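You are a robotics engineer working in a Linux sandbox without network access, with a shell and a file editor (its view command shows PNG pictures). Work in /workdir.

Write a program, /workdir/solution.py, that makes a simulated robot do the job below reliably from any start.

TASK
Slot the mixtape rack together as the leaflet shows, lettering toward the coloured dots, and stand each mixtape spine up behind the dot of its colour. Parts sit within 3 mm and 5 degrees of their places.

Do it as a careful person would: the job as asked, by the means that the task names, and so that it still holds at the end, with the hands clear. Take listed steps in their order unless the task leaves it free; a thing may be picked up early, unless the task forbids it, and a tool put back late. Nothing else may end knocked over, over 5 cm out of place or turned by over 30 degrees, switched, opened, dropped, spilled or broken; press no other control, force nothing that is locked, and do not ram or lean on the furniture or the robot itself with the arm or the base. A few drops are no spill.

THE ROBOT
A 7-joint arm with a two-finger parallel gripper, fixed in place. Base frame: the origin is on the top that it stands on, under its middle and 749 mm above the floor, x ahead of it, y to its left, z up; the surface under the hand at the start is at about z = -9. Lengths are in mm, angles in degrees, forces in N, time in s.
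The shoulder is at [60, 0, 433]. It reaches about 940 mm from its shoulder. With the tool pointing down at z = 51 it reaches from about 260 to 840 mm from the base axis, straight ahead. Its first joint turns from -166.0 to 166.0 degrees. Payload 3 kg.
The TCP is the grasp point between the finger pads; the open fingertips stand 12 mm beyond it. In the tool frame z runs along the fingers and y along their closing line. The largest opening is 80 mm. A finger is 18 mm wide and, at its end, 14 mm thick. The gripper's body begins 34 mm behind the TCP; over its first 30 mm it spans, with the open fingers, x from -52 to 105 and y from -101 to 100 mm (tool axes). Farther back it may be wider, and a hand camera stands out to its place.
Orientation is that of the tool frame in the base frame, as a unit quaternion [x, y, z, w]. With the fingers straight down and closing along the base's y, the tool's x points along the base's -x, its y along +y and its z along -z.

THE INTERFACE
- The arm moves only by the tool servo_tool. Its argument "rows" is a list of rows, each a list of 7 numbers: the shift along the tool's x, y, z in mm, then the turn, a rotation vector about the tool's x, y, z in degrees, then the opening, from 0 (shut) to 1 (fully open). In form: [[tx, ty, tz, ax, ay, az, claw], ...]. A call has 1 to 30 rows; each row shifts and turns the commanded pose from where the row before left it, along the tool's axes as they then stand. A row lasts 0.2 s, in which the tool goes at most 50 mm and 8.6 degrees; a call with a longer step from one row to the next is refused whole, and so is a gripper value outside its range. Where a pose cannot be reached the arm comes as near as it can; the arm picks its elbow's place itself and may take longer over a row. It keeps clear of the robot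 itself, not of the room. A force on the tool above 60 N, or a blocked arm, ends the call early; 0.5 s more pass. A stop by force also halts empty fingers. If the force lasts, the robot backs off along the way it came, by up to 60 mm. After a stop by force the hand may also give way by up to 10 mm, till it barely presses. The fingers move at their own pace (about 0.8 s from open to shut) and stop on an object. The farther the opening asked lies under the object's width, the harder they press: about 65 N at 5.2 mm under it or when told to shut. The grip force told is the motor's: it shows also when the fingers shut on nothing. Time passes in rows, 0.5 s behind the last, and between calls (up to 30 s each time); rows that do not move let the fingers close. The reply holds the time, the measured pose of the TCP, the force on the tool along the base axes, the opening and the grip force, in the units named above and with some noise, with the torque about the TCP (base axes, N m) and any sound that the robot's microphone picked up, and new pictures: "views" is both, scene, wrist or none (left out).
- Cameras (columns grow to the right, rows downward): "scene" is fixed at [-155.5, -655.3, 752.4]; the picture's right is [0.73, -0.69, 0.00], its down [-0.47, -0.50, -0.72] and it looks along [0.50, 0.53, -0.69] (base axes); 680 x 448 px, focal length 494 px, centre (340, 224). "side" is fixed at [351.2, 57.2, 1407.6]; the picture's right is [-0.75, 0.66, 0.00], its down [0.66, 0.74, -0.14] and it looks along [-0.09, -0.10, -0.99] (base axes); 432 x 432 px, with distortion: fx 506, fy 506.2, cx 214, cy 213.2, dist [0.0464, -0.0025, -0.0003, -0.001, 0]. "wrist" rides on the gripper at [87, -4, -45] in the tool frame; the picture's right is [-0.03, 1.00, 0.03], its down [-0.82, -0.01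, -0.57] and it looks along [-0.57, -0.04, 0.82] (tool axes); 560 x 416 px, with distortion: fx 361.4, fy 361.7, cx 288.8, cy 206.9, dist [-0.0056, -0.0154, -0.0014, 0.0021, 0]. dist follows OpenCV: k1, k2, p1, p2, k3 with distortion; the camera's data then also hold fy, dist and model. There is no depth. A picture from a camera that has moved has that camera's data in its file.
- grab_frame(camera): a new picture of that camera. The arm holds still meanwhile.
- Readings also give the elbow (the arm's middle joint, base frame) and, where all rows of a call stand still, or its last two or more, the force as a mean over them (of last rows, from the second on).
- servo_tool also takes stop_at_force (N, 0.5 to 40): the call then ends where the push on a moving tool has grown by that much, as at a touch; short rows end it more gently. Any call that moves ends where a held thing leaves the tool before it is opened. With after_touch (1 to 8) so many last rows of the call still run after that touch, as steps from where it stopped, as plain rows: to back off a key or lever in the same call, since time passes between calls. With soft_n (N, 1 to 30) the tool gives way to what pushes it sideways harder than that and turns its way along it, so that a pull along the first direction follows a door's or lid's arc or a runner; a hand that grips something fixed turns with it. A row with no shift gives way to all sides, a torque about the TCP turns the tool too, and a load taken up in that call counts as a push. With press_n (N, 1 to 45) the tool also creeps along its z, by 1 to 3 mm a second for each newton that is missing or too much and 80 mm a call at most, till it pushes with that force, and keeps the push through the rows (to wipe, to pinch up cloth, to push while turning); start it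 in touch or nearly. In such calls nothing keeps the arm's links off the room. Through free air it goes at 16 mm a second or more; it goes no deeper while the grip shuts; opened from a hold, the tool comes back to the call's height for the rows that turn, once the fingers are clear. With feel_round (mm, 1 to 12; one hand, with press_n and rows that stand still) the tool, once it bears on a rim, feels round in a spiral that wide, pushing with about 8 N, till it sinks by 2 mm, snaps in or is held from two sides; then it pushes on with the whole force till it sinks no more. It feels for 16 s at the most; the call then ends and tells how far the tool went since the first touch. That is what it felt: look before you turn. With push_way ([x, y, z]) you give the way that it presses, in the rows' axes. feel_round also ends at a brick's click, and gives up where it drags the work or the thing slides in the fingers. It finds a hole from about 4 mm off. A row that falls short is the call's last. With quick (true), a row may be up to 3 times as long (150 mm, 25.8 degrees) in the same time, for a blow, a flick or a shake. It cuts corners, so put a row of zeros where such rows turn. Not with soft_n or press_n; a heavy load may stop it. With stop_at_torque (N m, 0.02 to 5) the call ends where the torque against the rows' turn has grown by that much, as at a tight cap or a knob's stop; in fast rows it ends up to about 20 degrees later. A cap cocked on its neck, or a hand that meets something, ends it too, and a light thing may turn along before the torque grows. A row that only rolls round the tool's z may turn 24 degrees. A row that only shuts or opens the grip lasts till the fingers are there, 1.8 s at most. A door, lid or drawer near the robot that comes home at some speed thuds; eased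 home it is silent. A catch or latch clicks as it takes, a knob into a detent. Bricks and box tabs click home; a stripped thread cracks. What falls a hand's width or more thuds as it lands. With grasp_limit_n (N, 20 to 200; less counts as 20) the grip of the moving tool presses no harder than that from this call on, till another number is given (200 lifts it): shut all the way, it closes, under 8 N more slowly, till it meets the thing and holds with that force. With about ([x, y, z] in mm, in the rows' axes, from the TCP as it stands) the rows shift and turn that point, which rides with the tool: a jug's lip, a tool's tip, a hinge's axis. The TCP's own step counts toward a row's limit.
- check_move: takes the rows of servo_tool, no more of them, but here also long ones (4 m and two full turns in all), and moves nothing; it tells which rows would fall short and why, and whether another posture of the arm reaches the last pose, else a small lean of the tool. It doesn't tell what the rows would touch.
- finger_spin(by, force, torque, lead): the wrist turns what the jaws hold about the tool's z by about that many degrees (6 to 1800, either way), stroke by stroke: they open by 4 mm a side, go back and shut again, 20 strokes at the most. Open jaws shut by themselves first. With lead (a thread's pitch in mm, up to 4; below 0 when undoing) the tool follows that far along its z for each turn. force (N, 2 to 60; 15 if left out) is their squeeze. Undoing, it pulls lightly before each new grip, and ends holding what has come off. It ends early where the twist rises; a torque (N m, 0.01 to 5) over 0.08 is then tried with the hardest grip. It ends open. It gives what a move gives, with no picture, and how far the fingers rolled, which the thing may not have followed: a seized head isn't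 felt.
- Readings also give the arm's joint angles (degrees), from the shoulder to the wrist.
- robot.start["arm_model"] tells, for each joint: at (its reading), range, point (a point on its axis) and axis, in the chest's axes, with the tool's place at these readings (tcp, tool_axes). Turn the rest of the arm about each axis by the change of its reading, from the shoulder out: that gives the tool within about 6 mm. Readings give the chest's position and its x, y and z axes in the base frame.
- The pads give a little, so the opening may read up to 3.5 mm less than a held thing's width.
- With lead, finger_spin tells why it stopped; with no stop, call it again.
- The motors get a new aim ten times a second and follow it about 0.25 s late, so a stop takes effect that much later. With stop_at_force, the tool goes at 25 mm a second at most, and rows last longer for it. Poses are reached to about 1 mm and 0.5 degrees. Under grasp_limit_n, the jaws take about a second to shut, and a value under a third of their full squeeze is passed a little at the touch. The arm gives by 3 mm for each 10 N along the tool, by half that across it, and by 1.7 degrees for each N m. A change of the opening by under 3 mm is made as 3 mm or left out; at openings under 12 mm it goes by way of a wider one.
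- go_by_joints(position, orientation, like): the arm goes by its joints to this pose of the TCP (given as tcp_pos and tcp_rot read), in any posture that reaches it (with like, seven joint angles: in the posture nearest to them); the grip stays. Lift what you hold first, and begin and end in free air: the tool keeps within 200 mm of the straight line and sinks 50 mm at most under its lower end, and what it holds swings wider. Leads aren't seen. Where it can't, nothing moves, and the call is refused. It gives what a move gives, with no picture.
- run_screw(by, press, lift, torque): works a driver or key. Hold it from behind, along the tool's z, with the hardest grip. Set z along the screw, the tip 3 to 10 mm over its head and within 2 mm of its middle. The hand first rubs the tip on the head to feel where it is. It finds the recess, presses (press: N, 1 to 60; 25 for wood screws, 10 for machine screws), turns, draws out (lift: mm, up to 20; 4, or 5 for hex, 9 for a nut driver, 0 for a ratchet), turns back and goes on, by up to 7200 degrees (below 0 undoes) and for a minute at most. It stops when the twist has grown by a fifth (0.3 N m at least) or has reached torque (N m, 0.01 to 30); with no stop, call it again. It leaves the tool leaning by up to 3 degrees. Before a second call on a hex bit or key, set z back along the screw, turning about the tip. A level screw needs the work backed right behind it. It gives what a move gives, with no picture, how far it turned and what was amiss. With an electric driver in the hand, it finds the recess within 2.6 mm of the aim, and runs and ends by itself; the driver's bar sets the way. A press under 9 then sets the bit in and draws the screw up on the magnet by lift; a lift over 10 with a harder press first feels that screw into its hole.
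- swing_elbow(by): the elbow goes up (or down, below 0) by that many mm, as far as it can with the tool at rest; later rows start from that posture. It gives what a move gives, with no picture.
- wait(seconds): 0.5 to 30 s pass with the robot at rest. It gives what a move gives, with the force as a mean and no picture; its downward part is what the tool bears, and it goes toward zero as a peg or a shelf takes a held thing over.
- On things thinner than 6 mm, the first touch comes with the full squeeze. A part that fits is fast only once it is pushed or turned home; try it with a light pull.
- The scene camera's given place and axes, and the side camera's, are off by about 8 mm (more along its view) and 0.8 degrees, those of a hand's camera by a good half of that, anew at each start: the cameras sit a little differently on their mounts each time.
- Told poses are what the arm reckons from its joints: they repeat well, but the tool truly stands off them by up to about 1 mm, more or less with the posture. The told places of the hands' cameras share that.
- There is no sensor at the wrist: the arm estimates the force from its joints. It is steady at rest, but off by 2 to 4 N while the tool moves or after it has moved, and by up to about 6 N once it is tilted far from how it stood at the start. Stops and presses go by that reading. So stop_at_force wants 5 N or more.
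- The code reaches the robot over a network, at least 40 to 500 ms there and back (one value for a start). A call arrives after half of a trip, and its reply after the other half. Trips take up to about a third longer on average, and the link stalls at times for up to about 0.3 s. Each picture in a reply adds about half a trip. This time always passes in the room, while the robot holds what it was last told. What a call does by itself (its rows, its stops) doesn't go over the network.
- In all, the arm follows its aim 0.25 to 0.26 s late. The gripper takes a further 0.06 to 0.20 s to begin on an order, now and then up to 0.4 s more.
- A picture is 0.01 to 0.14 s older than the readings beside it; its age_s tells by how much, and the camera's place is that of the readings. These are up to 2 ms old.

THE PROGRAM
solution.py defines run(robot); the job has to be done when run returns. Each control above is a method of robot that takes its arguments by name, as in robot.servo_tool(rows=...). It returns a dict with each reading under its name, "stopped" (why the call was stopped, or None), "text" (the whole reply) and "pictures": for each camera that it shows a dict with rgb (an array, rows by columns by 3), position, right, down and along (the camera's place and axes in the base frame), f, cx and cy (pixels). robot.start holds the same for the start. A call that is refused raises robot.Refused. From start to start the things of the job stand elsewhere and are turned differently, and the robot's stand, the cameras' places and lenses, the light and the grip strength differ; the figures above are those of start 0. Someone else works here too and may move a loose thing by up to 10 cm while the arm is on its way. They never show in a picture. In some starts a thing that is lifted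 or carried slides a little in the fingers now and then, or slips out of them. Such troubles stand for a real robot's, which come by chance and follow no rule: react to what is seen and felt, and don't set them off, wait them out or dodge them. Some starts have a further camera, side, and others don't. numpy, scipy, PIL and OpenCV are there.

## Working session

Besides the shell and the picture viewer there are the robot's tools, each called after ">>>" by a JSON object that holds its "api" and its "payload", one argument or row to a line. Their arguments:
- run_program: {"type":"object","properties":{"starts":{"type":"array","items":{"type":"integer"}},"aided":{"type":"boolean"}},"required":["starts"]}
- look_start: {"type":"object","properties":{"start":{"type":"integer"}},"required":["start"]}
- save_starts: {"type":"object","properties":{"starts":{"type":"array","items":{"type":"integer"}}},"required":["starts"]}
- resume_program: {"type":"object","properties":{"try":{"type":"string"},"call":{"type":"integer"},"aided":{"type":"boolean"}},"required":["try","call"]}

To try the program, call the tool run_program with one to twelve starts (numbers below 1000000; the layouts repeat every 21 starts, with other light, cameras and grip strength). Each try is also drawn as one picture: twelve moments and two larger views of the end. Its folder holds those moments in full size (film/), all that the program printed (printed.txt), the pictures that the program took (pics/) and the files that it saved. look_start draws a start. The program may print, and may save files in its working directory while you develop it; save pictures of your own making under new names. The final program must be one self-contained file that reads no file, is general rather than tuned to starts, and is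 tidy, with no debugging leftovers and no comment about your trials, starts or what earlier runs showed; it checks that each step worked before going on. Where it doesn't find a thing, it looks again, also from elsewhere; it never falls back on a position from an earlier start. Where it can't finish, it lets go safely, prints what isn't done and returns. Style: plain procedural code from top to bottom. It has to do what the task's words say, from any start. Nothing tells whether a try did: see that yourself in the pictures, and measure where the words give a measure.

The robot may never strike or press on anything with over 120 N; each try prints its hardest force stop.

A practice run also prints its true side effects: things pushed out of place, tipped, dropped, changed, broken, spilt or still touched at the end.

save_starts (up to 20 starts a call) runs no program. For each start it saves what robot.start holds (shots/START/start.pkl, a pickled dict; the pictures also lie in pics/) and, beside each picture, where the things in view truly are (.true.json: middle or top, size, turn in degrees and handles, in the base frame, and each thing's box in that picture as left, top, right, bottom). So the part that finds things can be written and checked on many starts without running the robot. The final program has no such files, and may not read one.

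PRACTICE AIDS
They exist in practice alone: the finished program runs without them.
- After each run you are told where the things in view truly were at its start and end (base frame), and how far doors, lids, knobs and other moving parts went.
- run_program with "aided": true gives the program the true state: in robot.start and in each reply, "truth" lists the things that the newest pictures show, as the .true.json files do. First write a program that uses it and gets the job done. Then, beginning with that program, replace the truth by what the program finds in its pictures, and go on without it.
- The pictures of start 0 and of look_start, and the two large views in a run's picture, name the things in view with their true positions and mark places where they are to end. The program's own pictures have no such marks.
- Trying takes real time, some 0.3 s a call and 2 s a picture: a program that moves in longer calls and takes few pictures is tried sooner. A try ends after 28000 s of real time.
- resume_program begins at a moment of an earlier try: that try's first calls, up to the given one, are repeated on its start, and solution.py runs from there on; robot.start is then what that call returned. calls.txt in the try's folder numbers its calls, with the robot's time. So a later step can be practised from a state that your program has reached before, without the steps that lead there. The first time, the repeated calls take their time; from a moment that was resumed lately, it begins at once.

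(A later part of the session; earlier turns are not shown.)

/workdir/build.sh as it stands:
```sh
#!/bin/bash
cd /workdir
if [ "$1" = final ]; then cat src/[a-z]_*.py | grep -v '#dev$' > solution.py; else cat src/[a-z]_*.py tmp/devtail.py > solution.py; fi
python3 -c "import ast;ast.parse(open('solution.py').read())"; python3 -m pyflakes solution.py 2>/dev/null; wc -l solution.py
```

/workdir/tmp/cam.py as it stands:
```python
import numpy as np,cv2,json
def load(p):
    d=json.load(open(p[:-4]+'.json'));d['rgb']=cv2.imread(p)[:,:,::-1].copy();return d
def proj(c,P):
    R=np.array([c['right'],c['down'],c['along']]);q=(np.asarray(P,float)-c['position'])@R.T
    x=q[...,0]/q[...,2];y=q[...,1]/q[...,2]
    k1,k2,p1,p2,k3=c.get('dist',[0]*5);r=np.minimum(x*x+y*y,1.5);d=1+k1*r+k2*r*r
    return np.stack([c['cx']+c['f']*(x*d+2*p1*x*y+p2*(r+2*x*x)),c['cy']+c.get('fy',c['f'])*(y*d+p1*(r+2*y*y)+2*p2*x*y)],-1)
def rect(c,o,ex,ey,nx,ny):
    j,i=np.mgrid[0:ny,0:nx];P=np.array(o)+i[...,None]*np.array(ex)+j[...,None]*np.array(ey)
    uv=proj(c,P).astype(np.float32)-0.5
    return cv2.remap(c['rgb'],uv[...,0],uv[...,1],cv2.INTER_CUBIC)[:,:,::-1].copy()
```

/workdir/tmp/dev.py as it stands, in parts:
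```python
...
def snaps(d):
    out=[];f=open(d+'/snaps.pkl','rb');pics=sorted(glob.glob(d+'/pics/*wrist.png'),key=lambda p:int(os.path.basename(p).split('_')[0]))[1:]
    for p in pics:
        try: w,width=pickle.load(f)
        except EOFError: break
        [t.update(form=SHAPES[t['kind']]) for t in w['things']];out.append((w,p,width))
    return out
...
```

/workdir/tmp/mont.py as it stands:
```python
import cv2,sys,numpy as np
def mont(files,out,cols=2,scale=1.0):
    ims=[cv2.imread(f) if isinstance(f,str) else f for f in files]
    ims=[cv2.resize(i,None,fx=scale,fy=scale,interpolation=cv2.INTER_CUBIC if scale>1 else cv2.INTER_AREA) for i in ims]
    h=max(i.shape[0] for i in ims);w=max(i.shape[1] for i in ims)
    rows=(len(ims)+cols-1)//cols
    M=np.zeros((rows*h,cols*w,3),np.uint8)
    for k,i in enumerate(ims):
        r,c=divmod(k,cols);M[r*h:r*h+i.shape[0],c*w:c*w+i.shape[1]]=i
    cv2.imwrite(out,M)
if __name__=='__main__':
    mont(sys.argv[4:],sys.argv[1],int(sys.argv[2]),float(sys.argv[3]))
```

```bash
cd /workdir && cat tmp/lg.sh; for s in 86 82 85; do echo "=== $s"; grep -n -e '!!' -e TROUBLE -e UNKNOWN -e FINAL -e DROP -e 'stand up' -e dragged -e missed runs/031_start$s/log.txt | cut -c1-230; done
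```

```text
#!/bin/bash
# usage: lg.sh start pattern before after [nth]
d=$(ls -d runs/*_start$1 | tail -1)
grep -v -e ^cand\ [tdsr] -e base_in -e '0.0 0$' $d/log.txt > /tmp/l.txt; n=$(grep -n -e "$2" /tmp/l.txt | sed -n ${5:-1}p | cut -d: -f1)
sed -n $((n-$3)),$((n+$4))p /tmp/l.txt | cut -c1-140
=== 86
117:DROP divider [-4.6 263.3 155.4 -0.7 4.9 -9.2]
118:  !! 267.8 {'heard': 'thud'} [360.9, -21.6, 209.8]
119:TROUBLE divider 3 the fingers don't hold it [360.9 -21.6 209.8 -57.8 -155.2 -6.0]
172:  dragged [80.0 -2.1 0.0] [80.2 -1.4 -6.4] None [-1.9, -0.3, 3.9]
178:TROUBLE divider 4 it is not where it was [404.3 -18.9 202.8 -113.3 -135.9 -15.1]
211:stand up 90.3 to [-133.4 308.4 76.3 110.4 -29.6 110.4]
226:stand up 89.925 to [-107.6 293.5 0.0 -0.0 -0.0 90.0]
362:DROP tape [61.6 -220.0 155.9 -4.3 -4.0 10.8]
363:TROUBLE the mixtape for dot 3 the fingers don't hold it [135.0 -446.0 221.9 29.5 164.6 -10.3]
387:UNKNOWN teal mixtape [147.0, -468.0, 37.0] 148.0 0 [3.0, 72.0]
393:TROUBLE the mixtape for dot 3 no grip
415:TROUBLE the mixtape for dot 5 it is not where it was [164.6 -479.2 126.5 -169.8 48.0 15.2]
462:  !! 1375.6 {'stopped in row 1': 'the force on the tool passed its limit at 100 N (the readings are from after the stop); the commanded pose is now the measured o [207.7, -275.6, 87.3]
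473:TROUBLE the mixtape for dot 6 it doesn't sit right [117.1 -328.6 246.2 60.4 -166.8 -9.1]
531:DROP tape [22.3 -151.4 155.7 3.6 1.4 2.7]
532:TROUBLE the mixtape for dot 8 the fingers don't hold it [176.0 -396.0 221.7 -41.8 -164.6 -9.6]
561:TROUBLE the mixtape for dot 8 no grip
562:TROUBLE the mixtape for dot 9 no grip
576:FINAL [0.8 0.6 0.9 0.6 0.6 0.2 1.0 1.3 0.7 0.8 0.3 0.7]
577:TROUBLE the mixtape for dot 9 no grip
583:TROUBLE the mixtape for dot 3 no grip
589:TROUBLE the mixtape for dot 8 no grip
603:FINAL [0.8 0.6 1.1 0.6 0.6 0.2 1.0 1.3 0.8 0.8 0.3 0.8]
604:TROUBLE the mixtape for dot 9 no grip
610:TROUBLE the mixtape for dot 3 no grip
616:TROUBLE the mixtape for dot 8 no grip
630:FINAL [0.8 0.6 0.8 0.6 0.7 0.2 1.1 1.3 0.9 1.0 0.3 0.9]
631:TROUBLE the mixtape for dot 9 no grip
637:TROUBLE the mixtape for dot 3 no grip
643:TROUBLE the mixtape for dot 8 no grip
657:FINAL [0.8 0.6 1.1 0.6 0.8 0.2 1.4 1.3 0.9 1.1 0.3 0.9]
=== 82
54:  !! 65.8 {'stopped in row 22': 'the force on the tool passed its limit at 60 N (the readings are from after the stop); the commanded pose is now the measured o [336.4, -85.4, 44.5]
55:  !! 66.4 {'stopped in row 1': 'the force on the tool passed its limit at 60 N (the readings are from after the stop); the commanded pose is now the measured on [336.3, -85.4, 44.3]
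118:DROP divider [-5.2 178.5 156.2 8.1 6.2 -1.2]
119:  !! 216.0 {'heard': 'thud'} [291.8, 62.4, 209.0]
120:TROUBLE divider 3 the fingers don't hold it [291.8 62.4 209.0 19.5 -151.4 -6.6]
154:  dragged [34.9 125.2 0.1] [36.2 118.7 -0.5] None [-4.0, -20.5, 6.7]
160:TROUBLE divider 3 it is not where it was [276.5 81.9 222.0 -36.1 -153.9 -2.1]
191:UNKNOWN red mixtape [504.0, -442.0, 34.0] -166.0 0 [0.0, 67.0]
192:UNKNOWN yellow mixtape [485.0, -371.0, 34.0] -166.0 0 [0.0, 67.0]
193:UNKNOWN green mixtape [341.0, -389.0, 34.0] -166.0 0 [0.0, 67.0]
194:UNKNOWN teal mixtape [467.0, -300.0, 34.0] -166.0 0 [0.0, 67.0]
195:UNKNOWN blue mixtape [359.0, -460.0, 34.0] -166.0 0 [0.0, 67.0]
196:UNKNOWN purple mixtape [494.0, -406.0, 34.0] -166.0 0 [0.0, 67.0]
197:UNKNOWN pink mixtape [476.0, -335.0, 34.0] -166.0 0 [0.0, 67.0]
203:TROUBLE divider 3 no grip
239:FINAL [0.9 0.6 0.0]
245:TROUBLE divider 3 no grip
262:FINAL [0.9 0.6 0.0]
268:TROUBLE divider 3 no grip
285:FINAL [0.9 0.6 0.0]
291:TROUBLE divider 3 no grip
308:FINAL [0.9 0.6 0.0]
=== 85
116:DROP divider [-2.0 152.8 155.3 -3.6 -7.9 -172.8]
117:  !! 251.5 {'heard': 'thud'} [299.6, -154.4, 206.5]
118:TROUBLE divider 3 the fingers don't hold it [299.7 -154.4 206.5 0.8 -157.1 7.4]
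176:stand up 90.018 to [-119.7 264.1 74.5 46.7 80.9 -46.7]
192:stand up 89.914 to [-95.5 0.0 0.0 0.0 0.0 90.0]
316:DROP tape [44.3 -156.7 154.3 -1.5 -3.3 165.7]
317:TROUBLE the mixtape for dot 3 the fingers don't hold it [299.4 -471.9 216.1 30.7 175.9 3.4]
342:UNKNOWN yellow mixtape [30.0, -481.0, -2.0] 153.0 90 [-10.0, 6.0]
444:TROUBLE the mixtape for dot 3 it is not where it was [-254.7 -152.6 121.2 -129.3 -114.7 -11.6]
472:UNKNOWN yellow mixtape [30.0, -481.0, -2.0] 153.0 90 [-10.0, 6.0]
503:TROUBLE the mixtape for dot 3 it is not where it was [247.1 -407.6 195.9 -78.3 -155.0 -4.3]
536:stand up 89.826 to [-95.5 -33.4 52.0 -69.3 -69.3 -69.3]
551:stand up 89.935 to [-105.1 286.6 -0.0 0.0 0.0 60.0]
659:DROP tape [39.4 -178.8 153.0 -5.1 -2.6 170.7]
660:TROUBLE the mixtape for dot 8 the fingers don't hold it [317.1 -500.2 215.9 -22.1 -172.1 -4.3]
691:TROUBLE the mixtape for dot 8 no grip
723:FINAL [0.3 0.6 0.5 0.4 0.6 0.1 0.4 0.2 1.4 0.5 1.1 0.8 0.9 0.6]
729:  dragged [-7.7 -79.6 -0.0] [-5.4 -76.8 -30.5] None [3.0, 12.5, 7.5]
735:TROUBLE the mixtape for dot 8 it is not where it was [217.8 -564.6 164.3 -78.0 -155.3 -4.4]
769:  dragged [-61.0 -85.4 -0.0] [-57.2 -81.9 -21.4] None [6.4, 12.5, 8.4]
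775:TROUBLE the mixtape for dot 8 it is not where it was [167.8 -578.1 173.8 -78.1 -155.0 -4.5]
808:  dragged [43.5 -95.6 -0.0] [44.0 -93.3 -23.7] None [-3.0, 12.5, 8.1]
814:TROUBLE the mixtape for dot 8 it is not where it was [243.0 -629.1 171.6 -78.1 -155.1 -4.5]
846:  dragged [105.8 -75.6 0.0] [106.1 -74.3 -23.1] None [-5.3, 8.8, 6.1]
852:TROUBLE the mixtape for dot 8 it is not where it was [324.5 -643.9 171.5 -78.0 -155.3 -4.2]
883:  dragged [-7.7 -79.6 -0.0] [-7.3 -76.9 -29.8] None [-0.6, 15.3, 9.4]
889:TROUBLE the mixtape for dot 8 it is not where it was [219.5 -652.6 164.7 -78.3 -155.0 -4.7]
919:  dragged [-61.0 -85.4 -0.0] [-58.9 -83.5 -21.1] None [5.0, 9.4, 5.9]
925:TROUBLE the mixtape for dot 8 it is not where it was [168.6 -661.5 173.9 -77.9 -155.2 -4.3]
957:TROUBLE the mixtape for dot 8 the fingers can't reach the spot to press on [206.9 -606.4 194.6 -77.9 -155.2 -4.5]
977:TROUBLE the mixtape for dot 8 the fingers can't reach the spot to press on [206.4 -606.4 194.0 -78.5 -155.0 -4.5]
```

```bash
cd /workdir && sed -n 394,480p runs/031_start86/log.txt | cut -c1-200 | grep -v '^cand'; sed -n 48,62p runs/031_start82/log.txt | cut -c1-250
```

```text
take tape [7.0 0.0 63.5 -179.3 0.0 15.7] -0.0 0 8 6.2
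 snap 94 t 1166.5
  refit tape  [-0.5 0.4 -0.0 0.1 0.0 -0.0] 0.98 28
  width 16.5 16.5 [-2.0, 0.0, 3.6]
  lifted [-0.3, -1.3, 0.9] 16.5 None
 snap 95 t 1190.8
  refit tape held [0.5 0.3 0.4 0.1 0.2 0.0] 1.0 20
  true [-0.2 0.1 -0.3] 0 -0.475
  refit base  [0.5 -0.3 0.9 -0.0 -0.2 0.0] 0.89 229
 snap 96 t 1195.7
  refit tape held [0.2 0.0 -0.0 0.0 -0.2 0.0] 1.0 12
  true [-1.0 -0.5 -0.0] 0 1.525
  end [-1.6 0.1 -6.9 0.1 0.0 -0.1] STOP [1.0, 0.5, -2.8]
  pressed 20 [0.7 0.0 -0.2 -0.1 0.1 0.3] STOP [0.0, 1.3, 1.8]
 snap 97 t 1218.1
  refit base  [-0.0 -0.3 -0.0 -0.0 0.0 -0.1] 0.88 183
  refit tape  [-0.1 0.0 0.2 -0.1 0.0 -0.3] 1.0 11
  misfit [-0.1 0.3 0.3 -0.1 -0.2 0.2]
take tape [14.0 0.0 63.5 -179.3 0.0 15.7] -0.0 0 8 10.5
 snap 98 t 1226.6
  refit tape  [-7.2 -0.3 -0.6 -0.1 0.2 0.1] 1.0 28
TROUBLE the mixtape for dot 5 it is not where it was [164.6 -479.2 126.5 -169.8 48.0 15.2]
 snap 99 t 1237.4
 snap 100 t 1240.9
 snap 101 t 1244.4
 snap 102 t 1251.3
  refit base  [-0.7 0.7 -1.2 0.0 0.2 0.0] 0.89 1208
  refit tape  [0.1 0.2 -0.1 0.1 -0.4 -0.2] 0.83 133
  refit tape  [0.1 0.2 0.2 0.1 -0.1 0.2] 0.95 115
  refit tape  [0.2 -0.4 0.2 -0.1 0.1 0.1] 0.92 115
  refit tape  [0.2 -0.2 -0.0 -0.1 0.1 -0.7] 0.76 9
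  refit tape  [0.0 -0.0 0.0 0.0 -0.0 0.0] 0.0 0
  refit tape  [-0.4 0.1 0.3 -0.0 -0.0 0.0] 0.93 106
  refit tape  [-0.1 -0.1 0.0 0.5 0.0 0.0] 0.97 6
  refit tape  [-0.1 0.1 -0.1 -0.5 -0.0 0.3] 0.8 139
take tape [28.0 0.0 63.5 -0.0 -170.0 -0.0] -0.0 1 8 14.9
 snap 103 t 1259.9
  refit tape  [-0.0 0.2 0.1 0.0 0.0 0.0] 0.95 19
  width 16.5 16.5 [-1.4, 0.2, 1.9]
  lifted [-1.4, 0.8, 0.2] 16.5 None
  refused [-79.7 12.6 3.9 133.1 -11.7 42.2 -35.3] [-94.3 1.6 20.2 158.2 -153.4 -14.1 -68.0] it found no way there; nothing moved
  refused [-82.0 7.0 7.0 145.7 -82.2 13.5 -51.6] [-94.3 1.6 20.2 158.2 -153.4 -14.1 -68.0] it found no way there; nothing moved
 snap 104 t 1287.7
  refit tape held [-0.1 -0.3 -0.1 -0.0 0.2 -0.0] 0.98 18
  true [0.2 0.4 -0.4] 0 -0.475
  refit base  [0.6 -0.7 1.8 -0.1 -0.0 0.0] 0.91 371
 snap 105 t 1292.3
  refit tape held [-0.0 -0.0 0.1 0.0 -0.1 0.0] 0.98 18
  true [0.2 0.3 -0.6] 0 -0.475
  end [-0.0 -0.3 0.2 -0.1 0.2 -0.3] None [-1.6, -1.7, 17.0]
 snap 106 t 1314.9
  refit base  [0.2 0.0 -0.3 0.0 -0.1 -0.0] 0.84 377
  refit tape  [-0.2 0.0 0.2 0.1 0.3 0.2] 1.0 19
  misfit [-0.2 -0.2 0.5 -0.2 0.2 0.0]
take tape [-14.0 0.0 63.5 -180.0 0.0 0.0] 0.0 1 8 3.8
 snap 107 t 1328.7
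  refit tape  [-0.2 -0.5 0.2 -0.3 -0.1 -0.1] 0.99 28
  width 16.2 16.5 [-1.1, -1.2, 2.2]
  lifted [-0.3, -0.9, 1.7] 16.2 None
 snap 108 t 1351.0
  refit tape held [0.1 0.2 -0.5 -0.5 -0.1 -0.2] 0.95 21
  true [0.2 0.6 0.2] 1 1.525
  refit base  [-0.4 -0.1 -0.1 0.0 0.1 0.0] 0.81 292
 snap 109 t 1358.0
  refit tape held [0.3 0.1 0.5 -0.1 0.2 -0.0] 0.98 21
  true [0.2 -0.8 -0.3] 1 1.525
  end [0.1 -0.0 0.9 0.1 -0.2 0.2] STOP [2.2, -2.7, -7.2]
  !! 1375.6 {'stopped in row 1': 'the force on the tool passed its limit at 100 N (the readings are from after the stop); the commanded pose is now the measured o [207.7, -275.6, 87.3]
 snap 110 t 1379.7
  refit base  [-2.6 -1.0 0.4 -0.1 -0.1 -0.8] 0.71 301
  refit base  [-2.6 -1.0 0.4 -0.0 -0.1 -0.8] 0.71 301
  refit tape  [-0.0 -0.2 2.6 0.1 -2.9 0.6] 0.86 25
  misfit [0.0 -0.8 -0.1 -0.1 0.4 5.3]
 snap 111 t 1389.2
 snap 112 t 1393.1
  refit base  [0.2 -0.1 -0.1 -0.1 0.1 -0.1] 0.82 936
  refit tape  [-3.2 0.3 -0.2 0.5 0.0 0.5] 0.97 56
  misfit [-3.2 -0.2 -0.1 -3.2 0.7 -0.2]
TROUBLE the mixtape for dot 6 it doesn't sit right [117.1 -328.6 246.2 60.4 -166.8 -9.1]
 snap 113 t 1404.5
 snap 114 t 1408.0
 snap 115 t 1411.3
 snap 116 t 1418.1
  refit base  [-0.2 0.3 -0.4 0.0 0.0 0.1] 0.86 1629
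  refit tape  [-0.2 -0.3 0.4 0.2 0.5 0.3] 0.88 122
  refit tape  [-0.2 -0.8 0.6 -0.4 -0.1 -0.2] 0.93 81
cand tape 0.4 0.92 89 [494.7 -411.0 0.7 0.3 0.0 -165.5]
cand tape 0.4 0.84 108 [350.9 -429.0 0.6 0.1 -0.1 14.4]
cand tape 0.39 0.93 113 [340.9 -393.8 0.4 0.2 -0.5 -165.7]
cand divider 0.37 0.92 280 [260.9 207.2 0.2 0.7 0.1 14.4]
cand tape 0.37 0.95 77 [359.1 -464.9 0.3 0.2 -0.3 -165.7]
cand divider 0.34 0.91 267 [258.2 252.8 0.2 0.1 -1.2 -166.0]
  !! 65.8 {'stopped in row 22': 'the force on the tool passed its limit at 60 N (the readings are from after the stop); the commanded pose is now the measured o [336.4, -85.4, 44.5]
  !! 66.4 {'stopped in row 1': 'the force on the tool passed its limit at 60 N (the readings are from after the stop); the commanded pose is now the measured on [336.3, -85.4, 44.3]
  felt [inf 0.1 -0.0]
level 0.646 touch -0.037
cand tape 0.53 0.94 168 [331.8 -358.0 0.5 0.0 0.1 14.3]
cand tape 0.5 0.94 225 [467.6 -304.1 -0.1 0.1 -0.1 14.4]
cand divider 0.47 0.88 565 [284.2 117.4 -0.2 -0.1 0.7 -165.6]
cand tape 0.43 0.91 102 [503.7 -446.4 0.6 0.1 -0.2 -165.7]
cand tape 0.42 0.91 141 [476.8 -339.7 0.1 0.2 0.1 -165.6]
```

```bash
cd /workdir && ls runs/031_start86 | head -30; grep -n '13[67][0-9]\.' runs/031_start86/calls.txt | cut -c1-260 | head -30
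```

```text
calls.txt
end.pkl
film
film.png
log.txt
pics
printed.txt
snaps.pkl
solution.py
survey.pkl
514:514 1361.1 s servo_tool
515:515 1368.1 s servo_tool
516:516 1371.2 s servo_tool
517:517 1373.3 s servo_tool
518:518 1375.6 s servo_tool
519:519 1378.0 s servo_tool
520:520 1379.7 s servo_tool
```

```bash
cd /workdir && cat tmp/ov.py tmp/dev.py; cat runs/031_start86/printed.txt | head -20; python3 - <<'E'
import pickle
f=open('/workdir/runs/031_start86/snaps.pkl','rb')
S=[]
while True:
    try: S.append(pickle.load(f))
    except EOFError: break
import numpy as np
np.set_printoptions(suppress=True,precision=1)
for i in (105,106,107,108,109,110):
    w,width=S[i-1]
    print(i,width,w['opening'],w['tool'][:3,3],w['posture'])
E
```

```text
exec(open('tmp/dev.py').read())
ims=[]
for a in sys.argv[3:]:
    d,ks=a.split(':');S=snaps(sorted(glob.glob('runs/*'+d))[-1])
    for k in ks.split(','):
        k=int(k);w,v=snapview(S,k-1 if k>0 else k);ims.append(draw(w,v,w['things']))
mont(ims,'tmp/m.png',int(sys.argv[1]),float(sys.argv[2])/2)
import sys,glob,json,pickle,os,time;sys.path.insert(0,'/workdir/tmp')
from cam import load
from mont import mont
for _f in sorted(glob.glob('/workdir/src/[a-y]_*.py')): exec(compile(open(_f).read(),_f,'exec'))
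np.set_printoptions(suppress=True,precision=2,linewidth=170)
def draw(world,view,things,scale=2,others=()):
    im=cv2.resize(np.clip(255*(view['image']/255)**0.7,0,255).astype(np.uint8)[:,:,::-1],None,fx=scale,fy=scale,interpolation=cv2.INTER_CUBIC)
    for t in things:
        h=edge_hits(world,view,t,things+list(others),2)
        if not h: continue
        uv=(project(view,moved(placed(world,t,view),SHAPES[t['kind']]['points'][h['expected']]))+.5)*scale-.5
        for p,g in zip(uv,h['confirmed']): cv2.circle(im,(int(p[0]*4),int(p[1]*4)),3,(0,255,0) if g else (0,0,255),-1,cv2.LINE_AA,2)
    return im
KIND={'rack divider':'divider','front rail':'rail','rack sign':'sign','tape rack base':'base'}
def truth_things(T):
    out=[]
    for t in T:
        k=KIND.get(t['name'],'tape' if t['name'].endswith('mixtape') else None)
        if k: out.append(dict(guess(k,shift(*t['centre'][:2],t['foot_top_z'][0])@turn(z=t['yaw']+(90 if k=='base' else 0)),[1,1,1,.2 if k=='base' else 2,.2,1]),name=t['name']))
    return out
def shot(s):
    st=pickle.load(open(f'/workdir/shots/{s}/start.pkl','rb'));T=json.load(open(f'/workdir/shots/{s}/pics/000_scene.true.json'))['things']
    things=truth_things(T);sg=[t for t in things if t['kind']=='sign'][0];scale=[t for t in T if t['name']=='rack sign'][0]['size'][0]/370
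    if not any(t['kind']=='base' for t in things): things.append(dict(guess('base',sg['pose']@turn(z=-90)@shift(x=-131.5*scale),[1]*6),name='base'))
    return st,things,scale
SHOTS=sorted(int(x) for x in os.listdir('/workdir/shots'))
def log(*a):
    if os.environ.get('V'): print(*a)
def replay(d):
    D=pickle.load(open(d+'/survey.pkl','rb'));views=D['views']
    for v in views: v['image']=v['image'].astype(np.float32);v['slack']=np.eye(4)
    world=dict(told_mount=D['told_mount'],mount=D['told_mount'],scale=.97,things=[])
    queue=views if D.get('ordered') else [views[0],views[-2],views[-1]]+views[1:-2]
    queue=list(queue)
    def nxt(*a):
        if not queue: return None
        v=queue.pop(0);v['camera']=v['tool']@world['mount'];return v
    def fb(r,w):
        v=nxt();return base_in(w,v,D['kit'][:3,3]),v
    globals().update(look=nxt,find_base=fb)
    return world,survey(None,world),D
def snaps(d):
    out=[];f=open(d+'/snaps.pkl','rb');pics=sorted(glob.glob(d+'/pics/*wrist.png'),key=lambda p:int(os.path.basename(p).split('_')[0]))[1:]
    for p in pics:
        try: w,width=pickle.load(f)
        except EOFError: break
        [t.update(form=SHAPES[t['kind']]) for t in w['things']];out.append((w,p,width))
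    return out
def snapview(S,k):
    w,p,width=S[k];return w,wrist_view(w,load(p),width)
divider 3: the fingers don't hold it
divider 4: it is not where it was
the mixtape for dot 3: the fingers don't hold it
the mixtape for dot 3: no grip brings it to its place
the mixtape for dot 5: it is not where it was
the mixtape for dot 6: it doesn't sit right
the mixtape for dot 8: the fingers don't hold it
the mixtape for dot 8: no grip brings it to its place
the mixtape for dot 9: no grip brings it to its place
the mixtape for dot 9: no grip brings it to its place
the mixtape for dot 3: no grip brings it to its place
the mixtape for dot 8: no grip brings it to its place
the mixtape for dot 9: no grip brings it to its place
the mixtape for dot 3: no grip brings it to its place
the mixtape for dot 8: no grip brings it to its place
the mixtape for dot 9: no grip brings it to its place
the mixtape for dot 3: no grip brings it to its place
the mixtape for dot 8: no grip brings it to its place
Not done: the mixtape for dot 3, the mixtape for dot 8, the mixtape for dot 9
105 16.5 0 [ 183.3 -220.4  145.3] [-114.4   15.9   31.5  160.5 -138.9    0.3  -93.8]
106 20.5 21.031869469313172 [ 189.9 -223.4  155.1] [-107.7   12.7   26.8  160.5 -135.7   -2.2  -94.7]
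107 43.5 44 [ -27.1 -515.1  126.1] [-98.4  29.5  -1.  131.1   1.3  19.  -68.8]
108 16.2 0 [ 207.8 -274.2  208. ] [-85.7 -10.   29.1 171.8  17.1  17.1 -41.7]
109 16.2 0 [ 202.4 -271.1  147.1] [-85.    9.1  11.3 168.3 -42.2   2.7  -0.5]
110 20.5 20.531869469313172 [ 207.7 -275.1  158.8] [-95.9   6.3  24.8 169.4 -31.8   4.2  -7.7]
```

```bash
cd /workdir && python3 tmp/ov.py 2 1.3 start86:108,109,110,111
```

```text
(no output)
```

View /workdir/tmp/m.png

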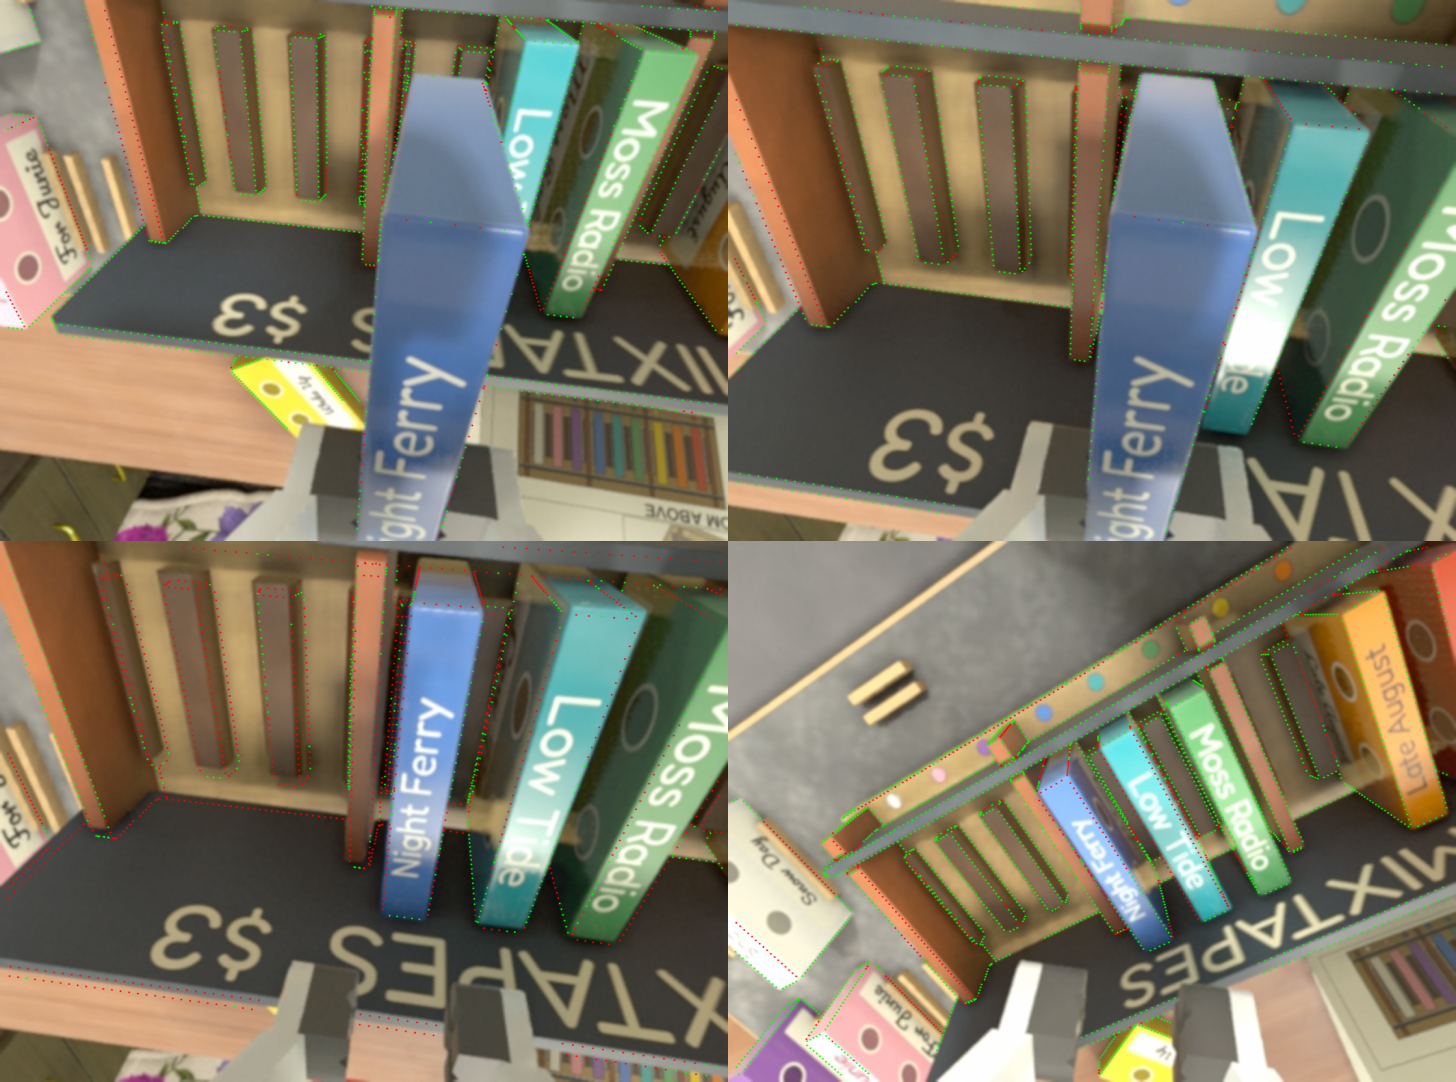

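```bash
cd /workdir && grep -B1 -h -H 'passed its limit' runs/0[123]*/log.txt | sed -e 's/(the readings.*measured o[ne]*//' -e 's/the force on the tool passed its limit//' -e 's/runs.//' -e 's/.log.txt//' | grep -v '^--' | cut -c1-170 | tail -60; ls runs | wc -l
```

```text
019_start7-cand divider 0.26 0.85 255 [346.0 131.9 18.3 -0.6 0.1 -8.9]
019_start7:  !! 65.5 {'stops so far': '1, the hardest at 60 N', 'stopped in row 30': ' at 60 N (the readings are from after the stop) [292.2, -206.4, 50.9]
024_start45-cand divider 0.35 0.93 235 [272.4 161.5 8.7 -0.1 0.9 -174.7]
024_start45:  !! 52.7 {'stopped in row 5': ' at 60 N  [307.2, -144.0, 53.3]
024_start59-cand tape 0.32 0.92 81 [194.1 -456.3 1.6 -0.1 0.1 174.0]
024_start59:  !! 57.7 {'stopped in row 5': ' at 60 N  [304.0, -98.7, 47.9]
026_start51-  misfit [-0.9 0.2 1.7 -0.9 -0.0 1.6]
026_start51:  !! 490.3 {'stopped in row 16': ' at 62 N  [295.1, -201.3, 82.5]
026_start51-  misfit [-1.2 0.2 0.6 -1.2 0.0 2.1]
026_start51:  !! 528.2 {'stopped in row 18': ' at 66 N  [269.2, -83.0, 82.7]
026_start54-  end [0.3 0.2 -6.9 0.1 -0.0 -0.0] STOP [0.1, 0.8, 0.4]
026_start54:  !! 734.1 {'stopped in row 25': ' at 67 N  [309.5, -26.1, 83.6]
026_start54:  pressed sway [-0.6 0.2 -0.2 -0.0 -0.4 0.8] stopped in row 25:  at 67 N  [-0.8, 2.8, -5.4]
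026_start59-cand tape 0.35 0.94 81 [194.2 -456.3 2.5 -0.1 0.0 -6.2]
026_start59:  !! 57.7 {'stopped in row 8': ' at 60 N  [304.2, -98.0, 48.0]
029_start64-cand divider 0.32 0.95 253 [313.0 48.2 -0.5 0.1 0.5 174.4]
029_start64:  !! 76.8 {'stopped in row 16': ' at 60 N  [280.2, -294.9, 44.6]
029_start64:  !! 80.5 {'stopped in row 9': ' at 60 N  [279.3, -294.7, 43.7]
029_start66-cand divider 0.3 0.82 229 [272.7 162.4 9.4 -0.1 1.0 -174.6]
029_start66:  !! 74.1 {'stopped in row 16': ' at 60 N  [308.1, -143.6, 53.6]
030_start65-cand tape 0.38 0.96 108 [1.3 -444.2 2.9 -0.2 -0.0 148.8]
030_start65:  !! 77.8 {'stopped in row 4': ' at 60 N  [222.6, -222.8, 47.8]
030_start69-cand tape 0.37 0.98 91 [469.3 -466.3 8.8 -0.1 0.0 9.4]
030_start69:  !! 79.3 {'stopped in row 5': ' at 60 N  [317.3, -94.4, 53.9]
031_start72-  end [0.9 1.2 -0.9 -0.3 0.0 -0.2] STOP [5.2, -3.4, -4.5]
031_start72:  !! 1173.7 {'stopped in row 1': ' at 60 N  [338.6, -71.8, 91.5]
031_start82-cand divider 0.34 0.91 267 [258.2 252.8 0.2 0.1 -1.2 -166.0]
031_start82:  !! 65.8 {'stopped in row 22': ' at 60 N  [336.4, -85.4, 44.5]
031_start82:  !! 66.4 {'stopped in row 1': ' at 60 N  [336.3, -85.4, 44.3]
031_start84-  refit divider  [-0.3 -0.7 0.7 -0.3 -0.1 0.2] 0.84 346
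031_start84:  !! 528.9 {'stopped in row 18': ' at 60 N  [375.7, 106.3, 28.6]
031_start84:  dragged [99.0 35.1 -0.0] [67.6 25.1 -15.7] stopped in row 18:  at 60 N  [0.0, -1.8, 1.8]
031_start86-  end [0.1 -0.0 0.9 0.1 -0.2 0.2] STOP [2.2, -2.7, -7.2]
031_start86:  !! 1375.6 {'stopped in row 1': ' at 100 N  [207.7, -275.6, 87.3]
102
```

```bash
cd /workdir && tmp/lg.sh 72 '1173.7' 14 28; grep -h -A1 '  end .*STOP' runs/02[4-9]*/log.txt runs/03*/log.txt | grep -B1 -v -e pressed -e '  end' -e '^--' | grep '  end' | awk '{z=$4; if (z>-1.1) print}' | wc -l
```

```text
  misfit [2.3 0.4 -0.2 2.3 0.3 0.1]
take tape [7.0 0.0 64.8 -179.3 0.0 15.7] -0.0 0 8 5.8
 snap 104 t 1126.2
  refit tape  [1.0 0.9 1.2 0.0 -0.2 -0.0] 1.0 25
  width 16.7 16.9 [3.3, 1.6, -0.5]
  lifted [2.9, 2.8, -2.4] 16.7 None
 snap 105 t 1149.5
  refit tape held [0.3 0.3 -0.1 0.1 -0.4 0.0] 1.0 11
  true [0.7 -1.6 -0.0] 0 0.168
  refit base  [-0.5 1.9 -0.6 0.3 0.2 -0.0] 0.9 157
 snap 106 t 1154.3
  refit tape held [0.0 -0.0 -0.0 0.0 0.1 -0.0] 0.75 4
  true [-0.2 -0.5 -1.4] 0 1.168
  end [0.9 1.2 -0.9 -0.3 0.0 -0.2] STOP [5.2, -3.4, -4.5]
  !! 1173.7 {'stopped in row 1': 'the force on the tool passed its limit at 60 N (the readings are from after the stop); the commanded pose 
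 snap 107 t 1177.7
  refit base  [-0.3 -1.7 0.4 0.0 0.0 -0.1] 0.82 126
  refit tape  [1.3 0.1 0.1 0.1 0.0 0.6] 1.0 12
  misfit [1.3 -0.5 0.2 1.3 0.6 0.1]
take tape [14.0 0.0 64.8 0.0 180.0 0.0] -0.0 0 8 4.2
 snap 108 t 1190.0
  refit tape  [-0.5 -0.9 0.6 0.0 -0.2 0.1] 1.0 19
  width 16.7 16.9 [3.7, 3.5, 1.0]
  lifted [2.6, 0.6, -3.8] 16.7 None
DROP tape [69.1 -302.9 156.3 -7.7 1.0 6.9]
  !! 1212.4 {'heard': 'thud'} [496.7, -451.7, 225.8]
TROUBLE the mixtape for dot 3 the fingers don't hold it [496.7 -451.6 225.7 29.7 -177.1 11.9]
 snap 109 t 1216.9
 snap 110 t 1220.8
 snap 111 t 1228.5
 snap 112 t 1232.0
  refit base  [0.7 0.8 1.0 -0.3 -0.1 0.2] 0.93 697
  refit tape  [-0.2 0.1 0.2 -0.0 -0.0 0.1] 0.97 120
  refit tape  [0.4 0.0 0.1 0.1 -0.3 0.0] 0.98 106
  refit tape  [0.2 0.1 0.8 0.0 -0.0 0.3] 0.93 128
  refit tape  [0.8 -2.4 -0.4 -0.1 0.2 0.2] 0.59 130
  refit tape  [-0.5 0.1 -0.1 0.2 0.0 0.2] 0.92 110
  refit tape  [-0.3 -0.0 0.2 -0.0 0.0 0.1] 0.91 88
cand fallen tape 0.85 133 [489.0 -486.8 42.3] 35.102
cand fallen tape 0.92 132 [489.3 -488.3 42.1] 32.21
cand fallen tape 0.86 134 [488.9 -486.6 42.6] 35.536
cand fallen tape 0.77 127 [502.0 -515.0 41.7] 11.634
cand fallen tape 0.65 91 [472.7 -677.6 5.0] 89.841
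165
```

```bash
cd /workdir && cat > solution.py <<'E'
def show(tag, r):
    print(tag, r['time_s'], r['tcp_pos'], r['force'], r['gripper_width'], r['joint angles'], str(r['stopped'])[:70])
def run(robot):
    show('start', robot.start)
    r=robot.grab_frame(camera='wrist')
    print([ (t['name'],t['centre'],t['yaw']) for t in r.get('truth',[]) if 'blue mix' in t['name'] or 'base' in t['name']])
    for i in range(2): show('still', robot.servo_tool(rows=[[0,0,0,0,0,0,0]]*2))
    show('open', robot.servo_tool(rows=[[0,0,0,0,0,0,20.53/80]]*2))
    r=robot.grab_frame(camera='wrist')
    print([ (t['name'],t['centre'],t['yaw']) for t in r.get('truth',[]) if 'blue mix' in t['name'] or 'base' in t['name']])
    show('open', robot.servo_tool(rows=[[0,0,0,0,0,0,20.53/80]]*2))
E
```

```text
(no output)
```

>>> {"api": "resume_program", "payload": {
  "try": "031_start86",
  "call": 517,
  "aided": true
}}

```text
start 86: the program ran to its end; ended at 1372 s after 6 calls; force stops 0; side effects: the hand isn't clear of wj rack sign; picture: runs/032_start86/film.png
truly, at the start (base frame, mm): rack divider middle [406.0, 78.0, 33.0], turned 148.0 degrees; rack divider middle [382.0, 38.0, 33.0], turned 148.0 degrees; rack divider middle [357.0, -2.0, 33.0], turned 148.0 degrees; rack divider middle [332.0, -42.0, 33.0], turned 148.0 degrees; front rail middle [103.0, -170.0, 21.0], turned 58.0 degrees; rack sign middle [323.0, -305.0, 52.0], turned 58.0 degrees; red mixtape middle [77.0, -599.0, 37.0], turned 148.0 degrees; orange mixtape middle [-19.0, -475.0, 37.0], turned 149.0 degrees; yellow mixtape middle [116.0, -536.0, 37.0], turned 148.0 degrees; green mixtape middle [0.0, -443.0, 37.0], turned 148.0 degrees; teal mixtape middle [155.0, -473.0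, 37.0], turned 148.0 degrees; blue mixtape middle [-39.0, -507.0, 37.0], turned 148.0 degrees; purple mixtape middle [96.0, -568.0, 37.0], turned 148.0 degrees; pink mixtape middle [135.0, -504.0, 37.0], turned 148.0 degrees; white mixtape middle [20.0, -412.0, 37.0], turned 148.0 degrees; duster middle [-132.0, -682.0, 8.0], its own corners [[-170.0, -635.0, 5.0], [-208.0, -707.0, -6.0], [-28.0, -669.0, -6.0], [-36.0, -580.0, -4.0]], 32% lying open
truly, at the end (base frame, mm): rack divider middle [242.0, -191.0, 38.0], turned 148.0 degrees; rack divider middle [299.0, -98.0, 38.0], turned -32.0 degrees; rack divider middle [184.0, -284.0, 38.0], turned 148.0 degrees; rack divider middle [126.0, -377.0, 38.0], turned 148.0 degrees; front rail middle [162.0, -206.0, 50.0], turned 58.0 degrees; rack sign middle [265.0, -270.0, 81.0], turned -122.0 degrees; red mixtape middle [289.0, -116.0, 58.0], turned 148.0 degrees; orange mixtape middle [272.0, -145.0, 58.0], turned 149.0 degrees; yellow mixtape middle [354.0, -422.0, 7.0], turned 27.0 degrees; green mixtape middle [231.0, -209.0, 58.0], turned -32.0 degrees; teal mixtape middle [213.0, -230.0, 81.0], turned -34.0 degrees; blue mixtape middle [196.0, -268.0, 60.0], turned 149.0 degrees; purple mixtape middle [96.0, -568.0, 37.0], turned 148.0 degrees; pink mixtape middle [135.0, -504.0, 37.0], turned 148.0 degrees; white mixtape middle [20.0, -412.0, 37.0], turned 148.0 degrees; tape rack base middle [213.0, -238.0, 19.0], turned -122.0 degrees
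start 1364.2 [207.5, -274.7, 91.6] [-0.3, -0.8, -6.0] 16.2 [-53.5, 26.5, -21.1, 158.3, -66.9, -9.7, 25.6] stopped in row 5: the force on the tool changed by as much as was aske
[('blue mixtape', [196.0, -267.0, 61.0], 149.0), ('tape rack base', [213.0, -238.0, 19.0], -122.0)]
still 1366.2 [207.6, -274.9, 91.5] [-1.3, -0.9, -7.0] 16.2 [-53.5, 26.5, -21.0, 158.2, -66.9, -9.7, 25.6] None
still 1367.5 [207.6, -274.9, 91.4] [-2.5, -1.3, -6.2] 16.2 [-53.5, 26.5, -21.0, 158.2, -66.9, -9.8, 25.6] None
open 1369.7 [207.6, -275.2, 91.5] [-1.6, -0.1, 1.7] 20.0 [-53.9, 26.5, -20.8, 158.2, -66.9, -9.8, 25.5] None
[('blue mixtape', [196.0, -268.0, 60.0], 149.0), ('tape rack base', [213.0, -238.0, 19.0], -122.0)]
open 1371.6 [207.6, -275.2, 91.4] [-1.6, 0.0, 1.7] 20.0 [-53.9, 26.5, -20.8, 158.2, -66.9, -9.8, 25.5] None
```

```bash
cd /workdir && cat > tmp/sn.py <<'E'
import pickle,sys,glob
import numpy as np
np.set_printoptions(suppress=True,precision=1,linewidth=160)
def load(d):
    f=open(d+'/snaps.pkl','rb');S=[]
    while True:
        try: S.append(pickle.load(f))
        except EOFError: return S
if __name__=='__main__':
    S=load(sorted(glob.glob('/workdir/runs/*'+sys.argv[1]+'/snaps.pkl'))[-1][:-10])
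    for i in map(int,sys.argv[2:]):
        w,width=S[i-1];print(i,width,w['tool'][:3,3],w['posture'],'level',round(w.get('level',0),1),round(w['scale'],3))
E
python3 tmp/sn.py 031_start72 105 106 107; sed -n '/1154.3/,/1177.7/p' runs/031_start72/calls.txt; sed -n '/1358.0/,/1379.7/p' runs/031_start86/calls.txt
```

```text
105 16.7 [338.6 -72.5 211.1] [  26.4  -14.5  -46.   169.   -28.6   33.7 -185.5] level 5.7 0.998
106 16.7 [331.9 -73.3 149.4] [  31.3    6.3  -42.2  169.5    0.1   15.6 -204.4] level 5.7 0.998
107 21.7 [338.  -71.9 163.1] [ -15.6    1.5    0.5  168.8  -14.6   19.8 -194.7] level 5.7 0.998
429 1154.3 s servo_tool
430 1154.7 s grab_frame
431 1158.8 s servo_tool
432 1165.8 s servo_tool
433 1166.8 s servo_tool
434 1170.0 s servo_tool
435 1172.4 s servo_tool
436 1173.7 s servo_tool
437 1176.0 s servo_tool
438 1177.7 s servo_tool
512 1358.0 s servo_tool
513 1358.4 s grab_frame
514 1361.1 s servo_tool
515 1368.1 s servo_tool
516 1371.2 s servo_tool
517 1373.3 s servo_tool
518 1375.6 s servo_tool
519 1378.0 s servo_tool
520 1379.7 s servo_tool
```

```bash
cd /workdir && ./build.sh >/dev/null; sed -i 's/runs\/\*_start$1 | tail -1/runs\/*_start$1\/log.txt | tail -1 | xargs dirname/' tmp/lg.sh; grep -n -e TROUBLE -e UNKNOWN -e DROP runs/031_start72/log.txt | cut -c1-150 | head -24; tmp/lg.sh 72 'TROUBLE the front' 8 26
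```

```text
120:DROP divider [-1.2 186.7 155.7 -7.9 1.3 12.6]
122:TROUBLE divider 3 the fingers don't hold it [312.0 6.8 214.8 32.5 -155.9 17.1]
190:TROUBLE divider 4 it is not where it was [249.4 -200.2 290.4 -40.1 -160.7 -1.7]
304:TROUBLE the front rail it is not where it was [222.3 -195.3 98.1 -102.7 -127.3 -18.3]
326:TROUBLE the front rail it is not where it was [228.4 -225.5 97.6 -108.1 -133.8 -9.5]
348:TROUBLE the front rail it is not where it was [228.9 -225.1 98.0 -107.8 -133.9 -9.7]
438:DROP tape [69.1 -302.9 156.3 -7.7 1.0 6.9]
440:TROUBLE the mixtape for dot 3 the fingers don't hold it [496.7 -451.6 225.7 29.7 -177.1 11.9]
483:TROUBLE the mixtape for dot 3 no grip
523:TROUBLE the mixtape for dot 5 it doesn't sit right [310.8 -272.9 258.4 -95.3 144.4 0.0]
593:TROUBLE the mixtape for dot 7 it is not where it was [363.2 155.6 225.0 -44.1 -171.6 4.1]
608:UNKNOWN yellow mixtape [486.0, -473.0, 39.0] -168.0 0 [5.0, 74.0]
630:TROUBLE the mixtape for dot 8 the fingers did not get round it [512.1 -429.5 89.2 18.4 -169.0 1.4]
651:DROP tape [71.1 -258.6 157.1 1.8 11.3 -173.3]
653:TROUBLE the mixtape for dot 8 the fingers don't hold it [498.7 -422.7 227.8 28.4 -158.1 -6.0]
683:TROUBLE the mixtape for dot 8 the fingers can't reach the spot to press on [430.6 -373.2 209.1 -44.3 -171.6 3.9]
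703:TROUBLE the mixtape for dot 8 the fingers can't reach the spot to press on [429.5 -372.9 208.4 -43.8 -171.8 3.5]
723:TROUBLE the mixtape for dot 8 the fingers can't reach the spot to press on [429.6 -372.2 208.4 -44.2 -171.8 3.9]
  refit sign  [-1.1 0.7 0.5 0.4 0.1 -0.0] 0.98 90
  misfit [-1.1 0.8 0.7 -1.1 0.6 0.2]
 snap 68 t 779.6
 snap 69 t 784.5
  refit rail  [0.7 -0.0 0.1 -0.2 -0.0 0.0] 0.89 204
take rail [-15.0 0.0 33.3 -0.0 -160.0 -0.0] 0.0 0 8 4.8
 snap 70 t 791.2
  refit rail  [0.0 -1.0 -0.0 0.3 -0.0 0.6] 0.19 7
TROUBLE the front rail it is not where it was [222.3 -195.3 98.1 -102.7 -127.3 -18.3]
 snap 71 t 800.4
 snap 72 t 805.5
 snap 73 t 813.5
 snap 74 t 817.1
  refit base  [0.7 0.1 0.1 0.0 0.1 0.0] 0.91 1884
  refit tape  [-1.1 -0.3 0.1 0.0 -0.0 0.1] 0.94 17
 snap 75 t 821.9
 snap 76 t 826.9
  refit rail  [0.5 -0.5 0.0 -0.3 -0.0 -0.0] 0.9 204
take rail [15.0 0.0 32.3 -0.0 -170.0 -0.0] -0.0 0 8 5.0
 snap 77 t 833.7
  refit rail  [-0.0 0.1 0.0 -0.0 -0.0 0.0] 0.04 7
TROUBLE the front rail it is not where it was [228.4 -225.5 97.6 -108.1 -133.8 -9.5]
 snap 78 t 843.2
 snap 79 t 847.9
 snap 80 t 855.8
 snap 81 t 859.4
  refit base  [-0.2 -0.0 0.1 -0.0 0.0 -0.0] 0.93 1862
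  refit tape  [2.1 1.1 -0.1 0.0 -0.3 0.6] 0.97 17
  refit tape  [-0.7 -0.4 0.2 -0.0 -0.1 -0.0] 0.98 20
  refit tape  [-1.9 0.1 0.0 -0.0 0.0 -0.7] 1.0 6
 snap 82 t 864.6
 snap 83 t 869.5
  refit rail  [-0.2 0.1 -0.2 0.3 0.1 0.0] 0.9 204
take rail [-15.0 0.0 32.3 179.3 -0.0 15.7] 0.0 1 8 4.9
 snap 84 t 875.6
```

```bash
cd /workdir && sed -i "s/sorted(glob.glob('runs\/\*'+d))\[-1\]/sorted(glob.glob('runs\/*'+d+'\/snaps.pkl'))[-1][:-10]/" tmp/ov.py && python3 tmp/ov.py 2 1.2 start72:70,77,84,91; sed -n 345,372p runs/031_start72/log.txt | grep -e rail -e snap | cut -c1-120; grep -h -A2 -e '^take rail' -e '^take sign' runs/02[4-9]*/log.txt runs/03*/log.txt | grep refit | awk '{print $2,$(NF-1),$NF}' | sort | awk '{printf "%s ",$0; if(NR%8==0) print ""}'
```

```text
take rail [-15.0 0.0 32.3 179.3 -0.0 15.7] 0.0 1 8 4.9
 snap 84 t 875.6
  refit rail  [-0.0 -0.0 0.0 0.0 0.0 0.0] 0.0 7
TROUBLE the front rail it is not where it was [228.9 -225.1 98.0 -107.8 -133.9 -9.7]
 snap 85 t 885.2
 snap 86 t 889.9
 snap 87 t 897.8
 snap 88 t 901.4
cand rail 0.32 0.96 299 [225.9 -210.1 5.3 0.2 -0.1 -77.8]
 snap 89 t 906.0
 snap 90 t 910.8
  refit rail  [0.2 -0.4 -0.1 -0.3 -0.1 0.0] 0.9 204
take rail [15.0 0.0 32.3 -0.0 -170.0 -0.0] 0.0 0 8 5.0
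 snap 91 t 917.5
  refit rail  [-0.0 -1.9 -0.0 0.6 -0.0 -0.1] 1.0 7
 snap 92 t 938.5
rail 0.0 7 rail 0.04 7 rail 0.19 7 rail 0.69 43 rail 0.7 43 rail 0.78 33 rail 0.84 30 rail 0.84 42 
rail 0.86 25 rail 0.87 26 rail 0.87 36 rail 0.88 40 rail 0.88 40 rail 0.89 40 rail 0.89 57 rail 0.91 43 
rail 0.92 29 rail 0.92 32 rail 0.93 10 rail 0.93 29 rail 0.93 57 rail 0.94 13 rail 0.95 33 rail 0.95 43 
rail 0.95 43 rail 0.95 59 rail 0.96 49 rail 0.97 40 rail 0.97 55 rail 0.98 45 rail 0.98 9 rail 0.98 9 
rail 0.99 17 rail 0.99 38 rail 0.99 48 rail 1.0 10 rail 1.0 11 rail 1.0 14 rail 1.0 38 rail 1.0 7 
rail 1.0 8 rail 1.0 9 sign 0.66 47 sign 0.74 53 sign 0.84 51 sign 0.9 58 sign 0.9 59 sign 0.91 48 
sign 0.91 52 sign 0.93 41 sign 0.93 49 sign 0.93 50 sign 0.94 42 sign 0.94 52 sign 0.94 52 sign 0.94 9 
sign 0.95 10 sign 0.95 52 sign 0.96 10 sign 0.96 51 sign 0.97 12 sign 0.97 12 sign 0.97 43 sign 0.97 51 
sign 0.97 51 sign 0.97 53 sign 0.98 43 sign 0.98 53 sign 0.98 9 sign 0.99 10 sign 0.99 10 sign 0.99 11 
sign 0.99 12 sign 0.99 13 sign 0.99 46 sign 0.99 53 sign 0.99 9 sign 1.0 10 sign 1.0 10 sign 1.0 48 
sign 1.0 7 
```

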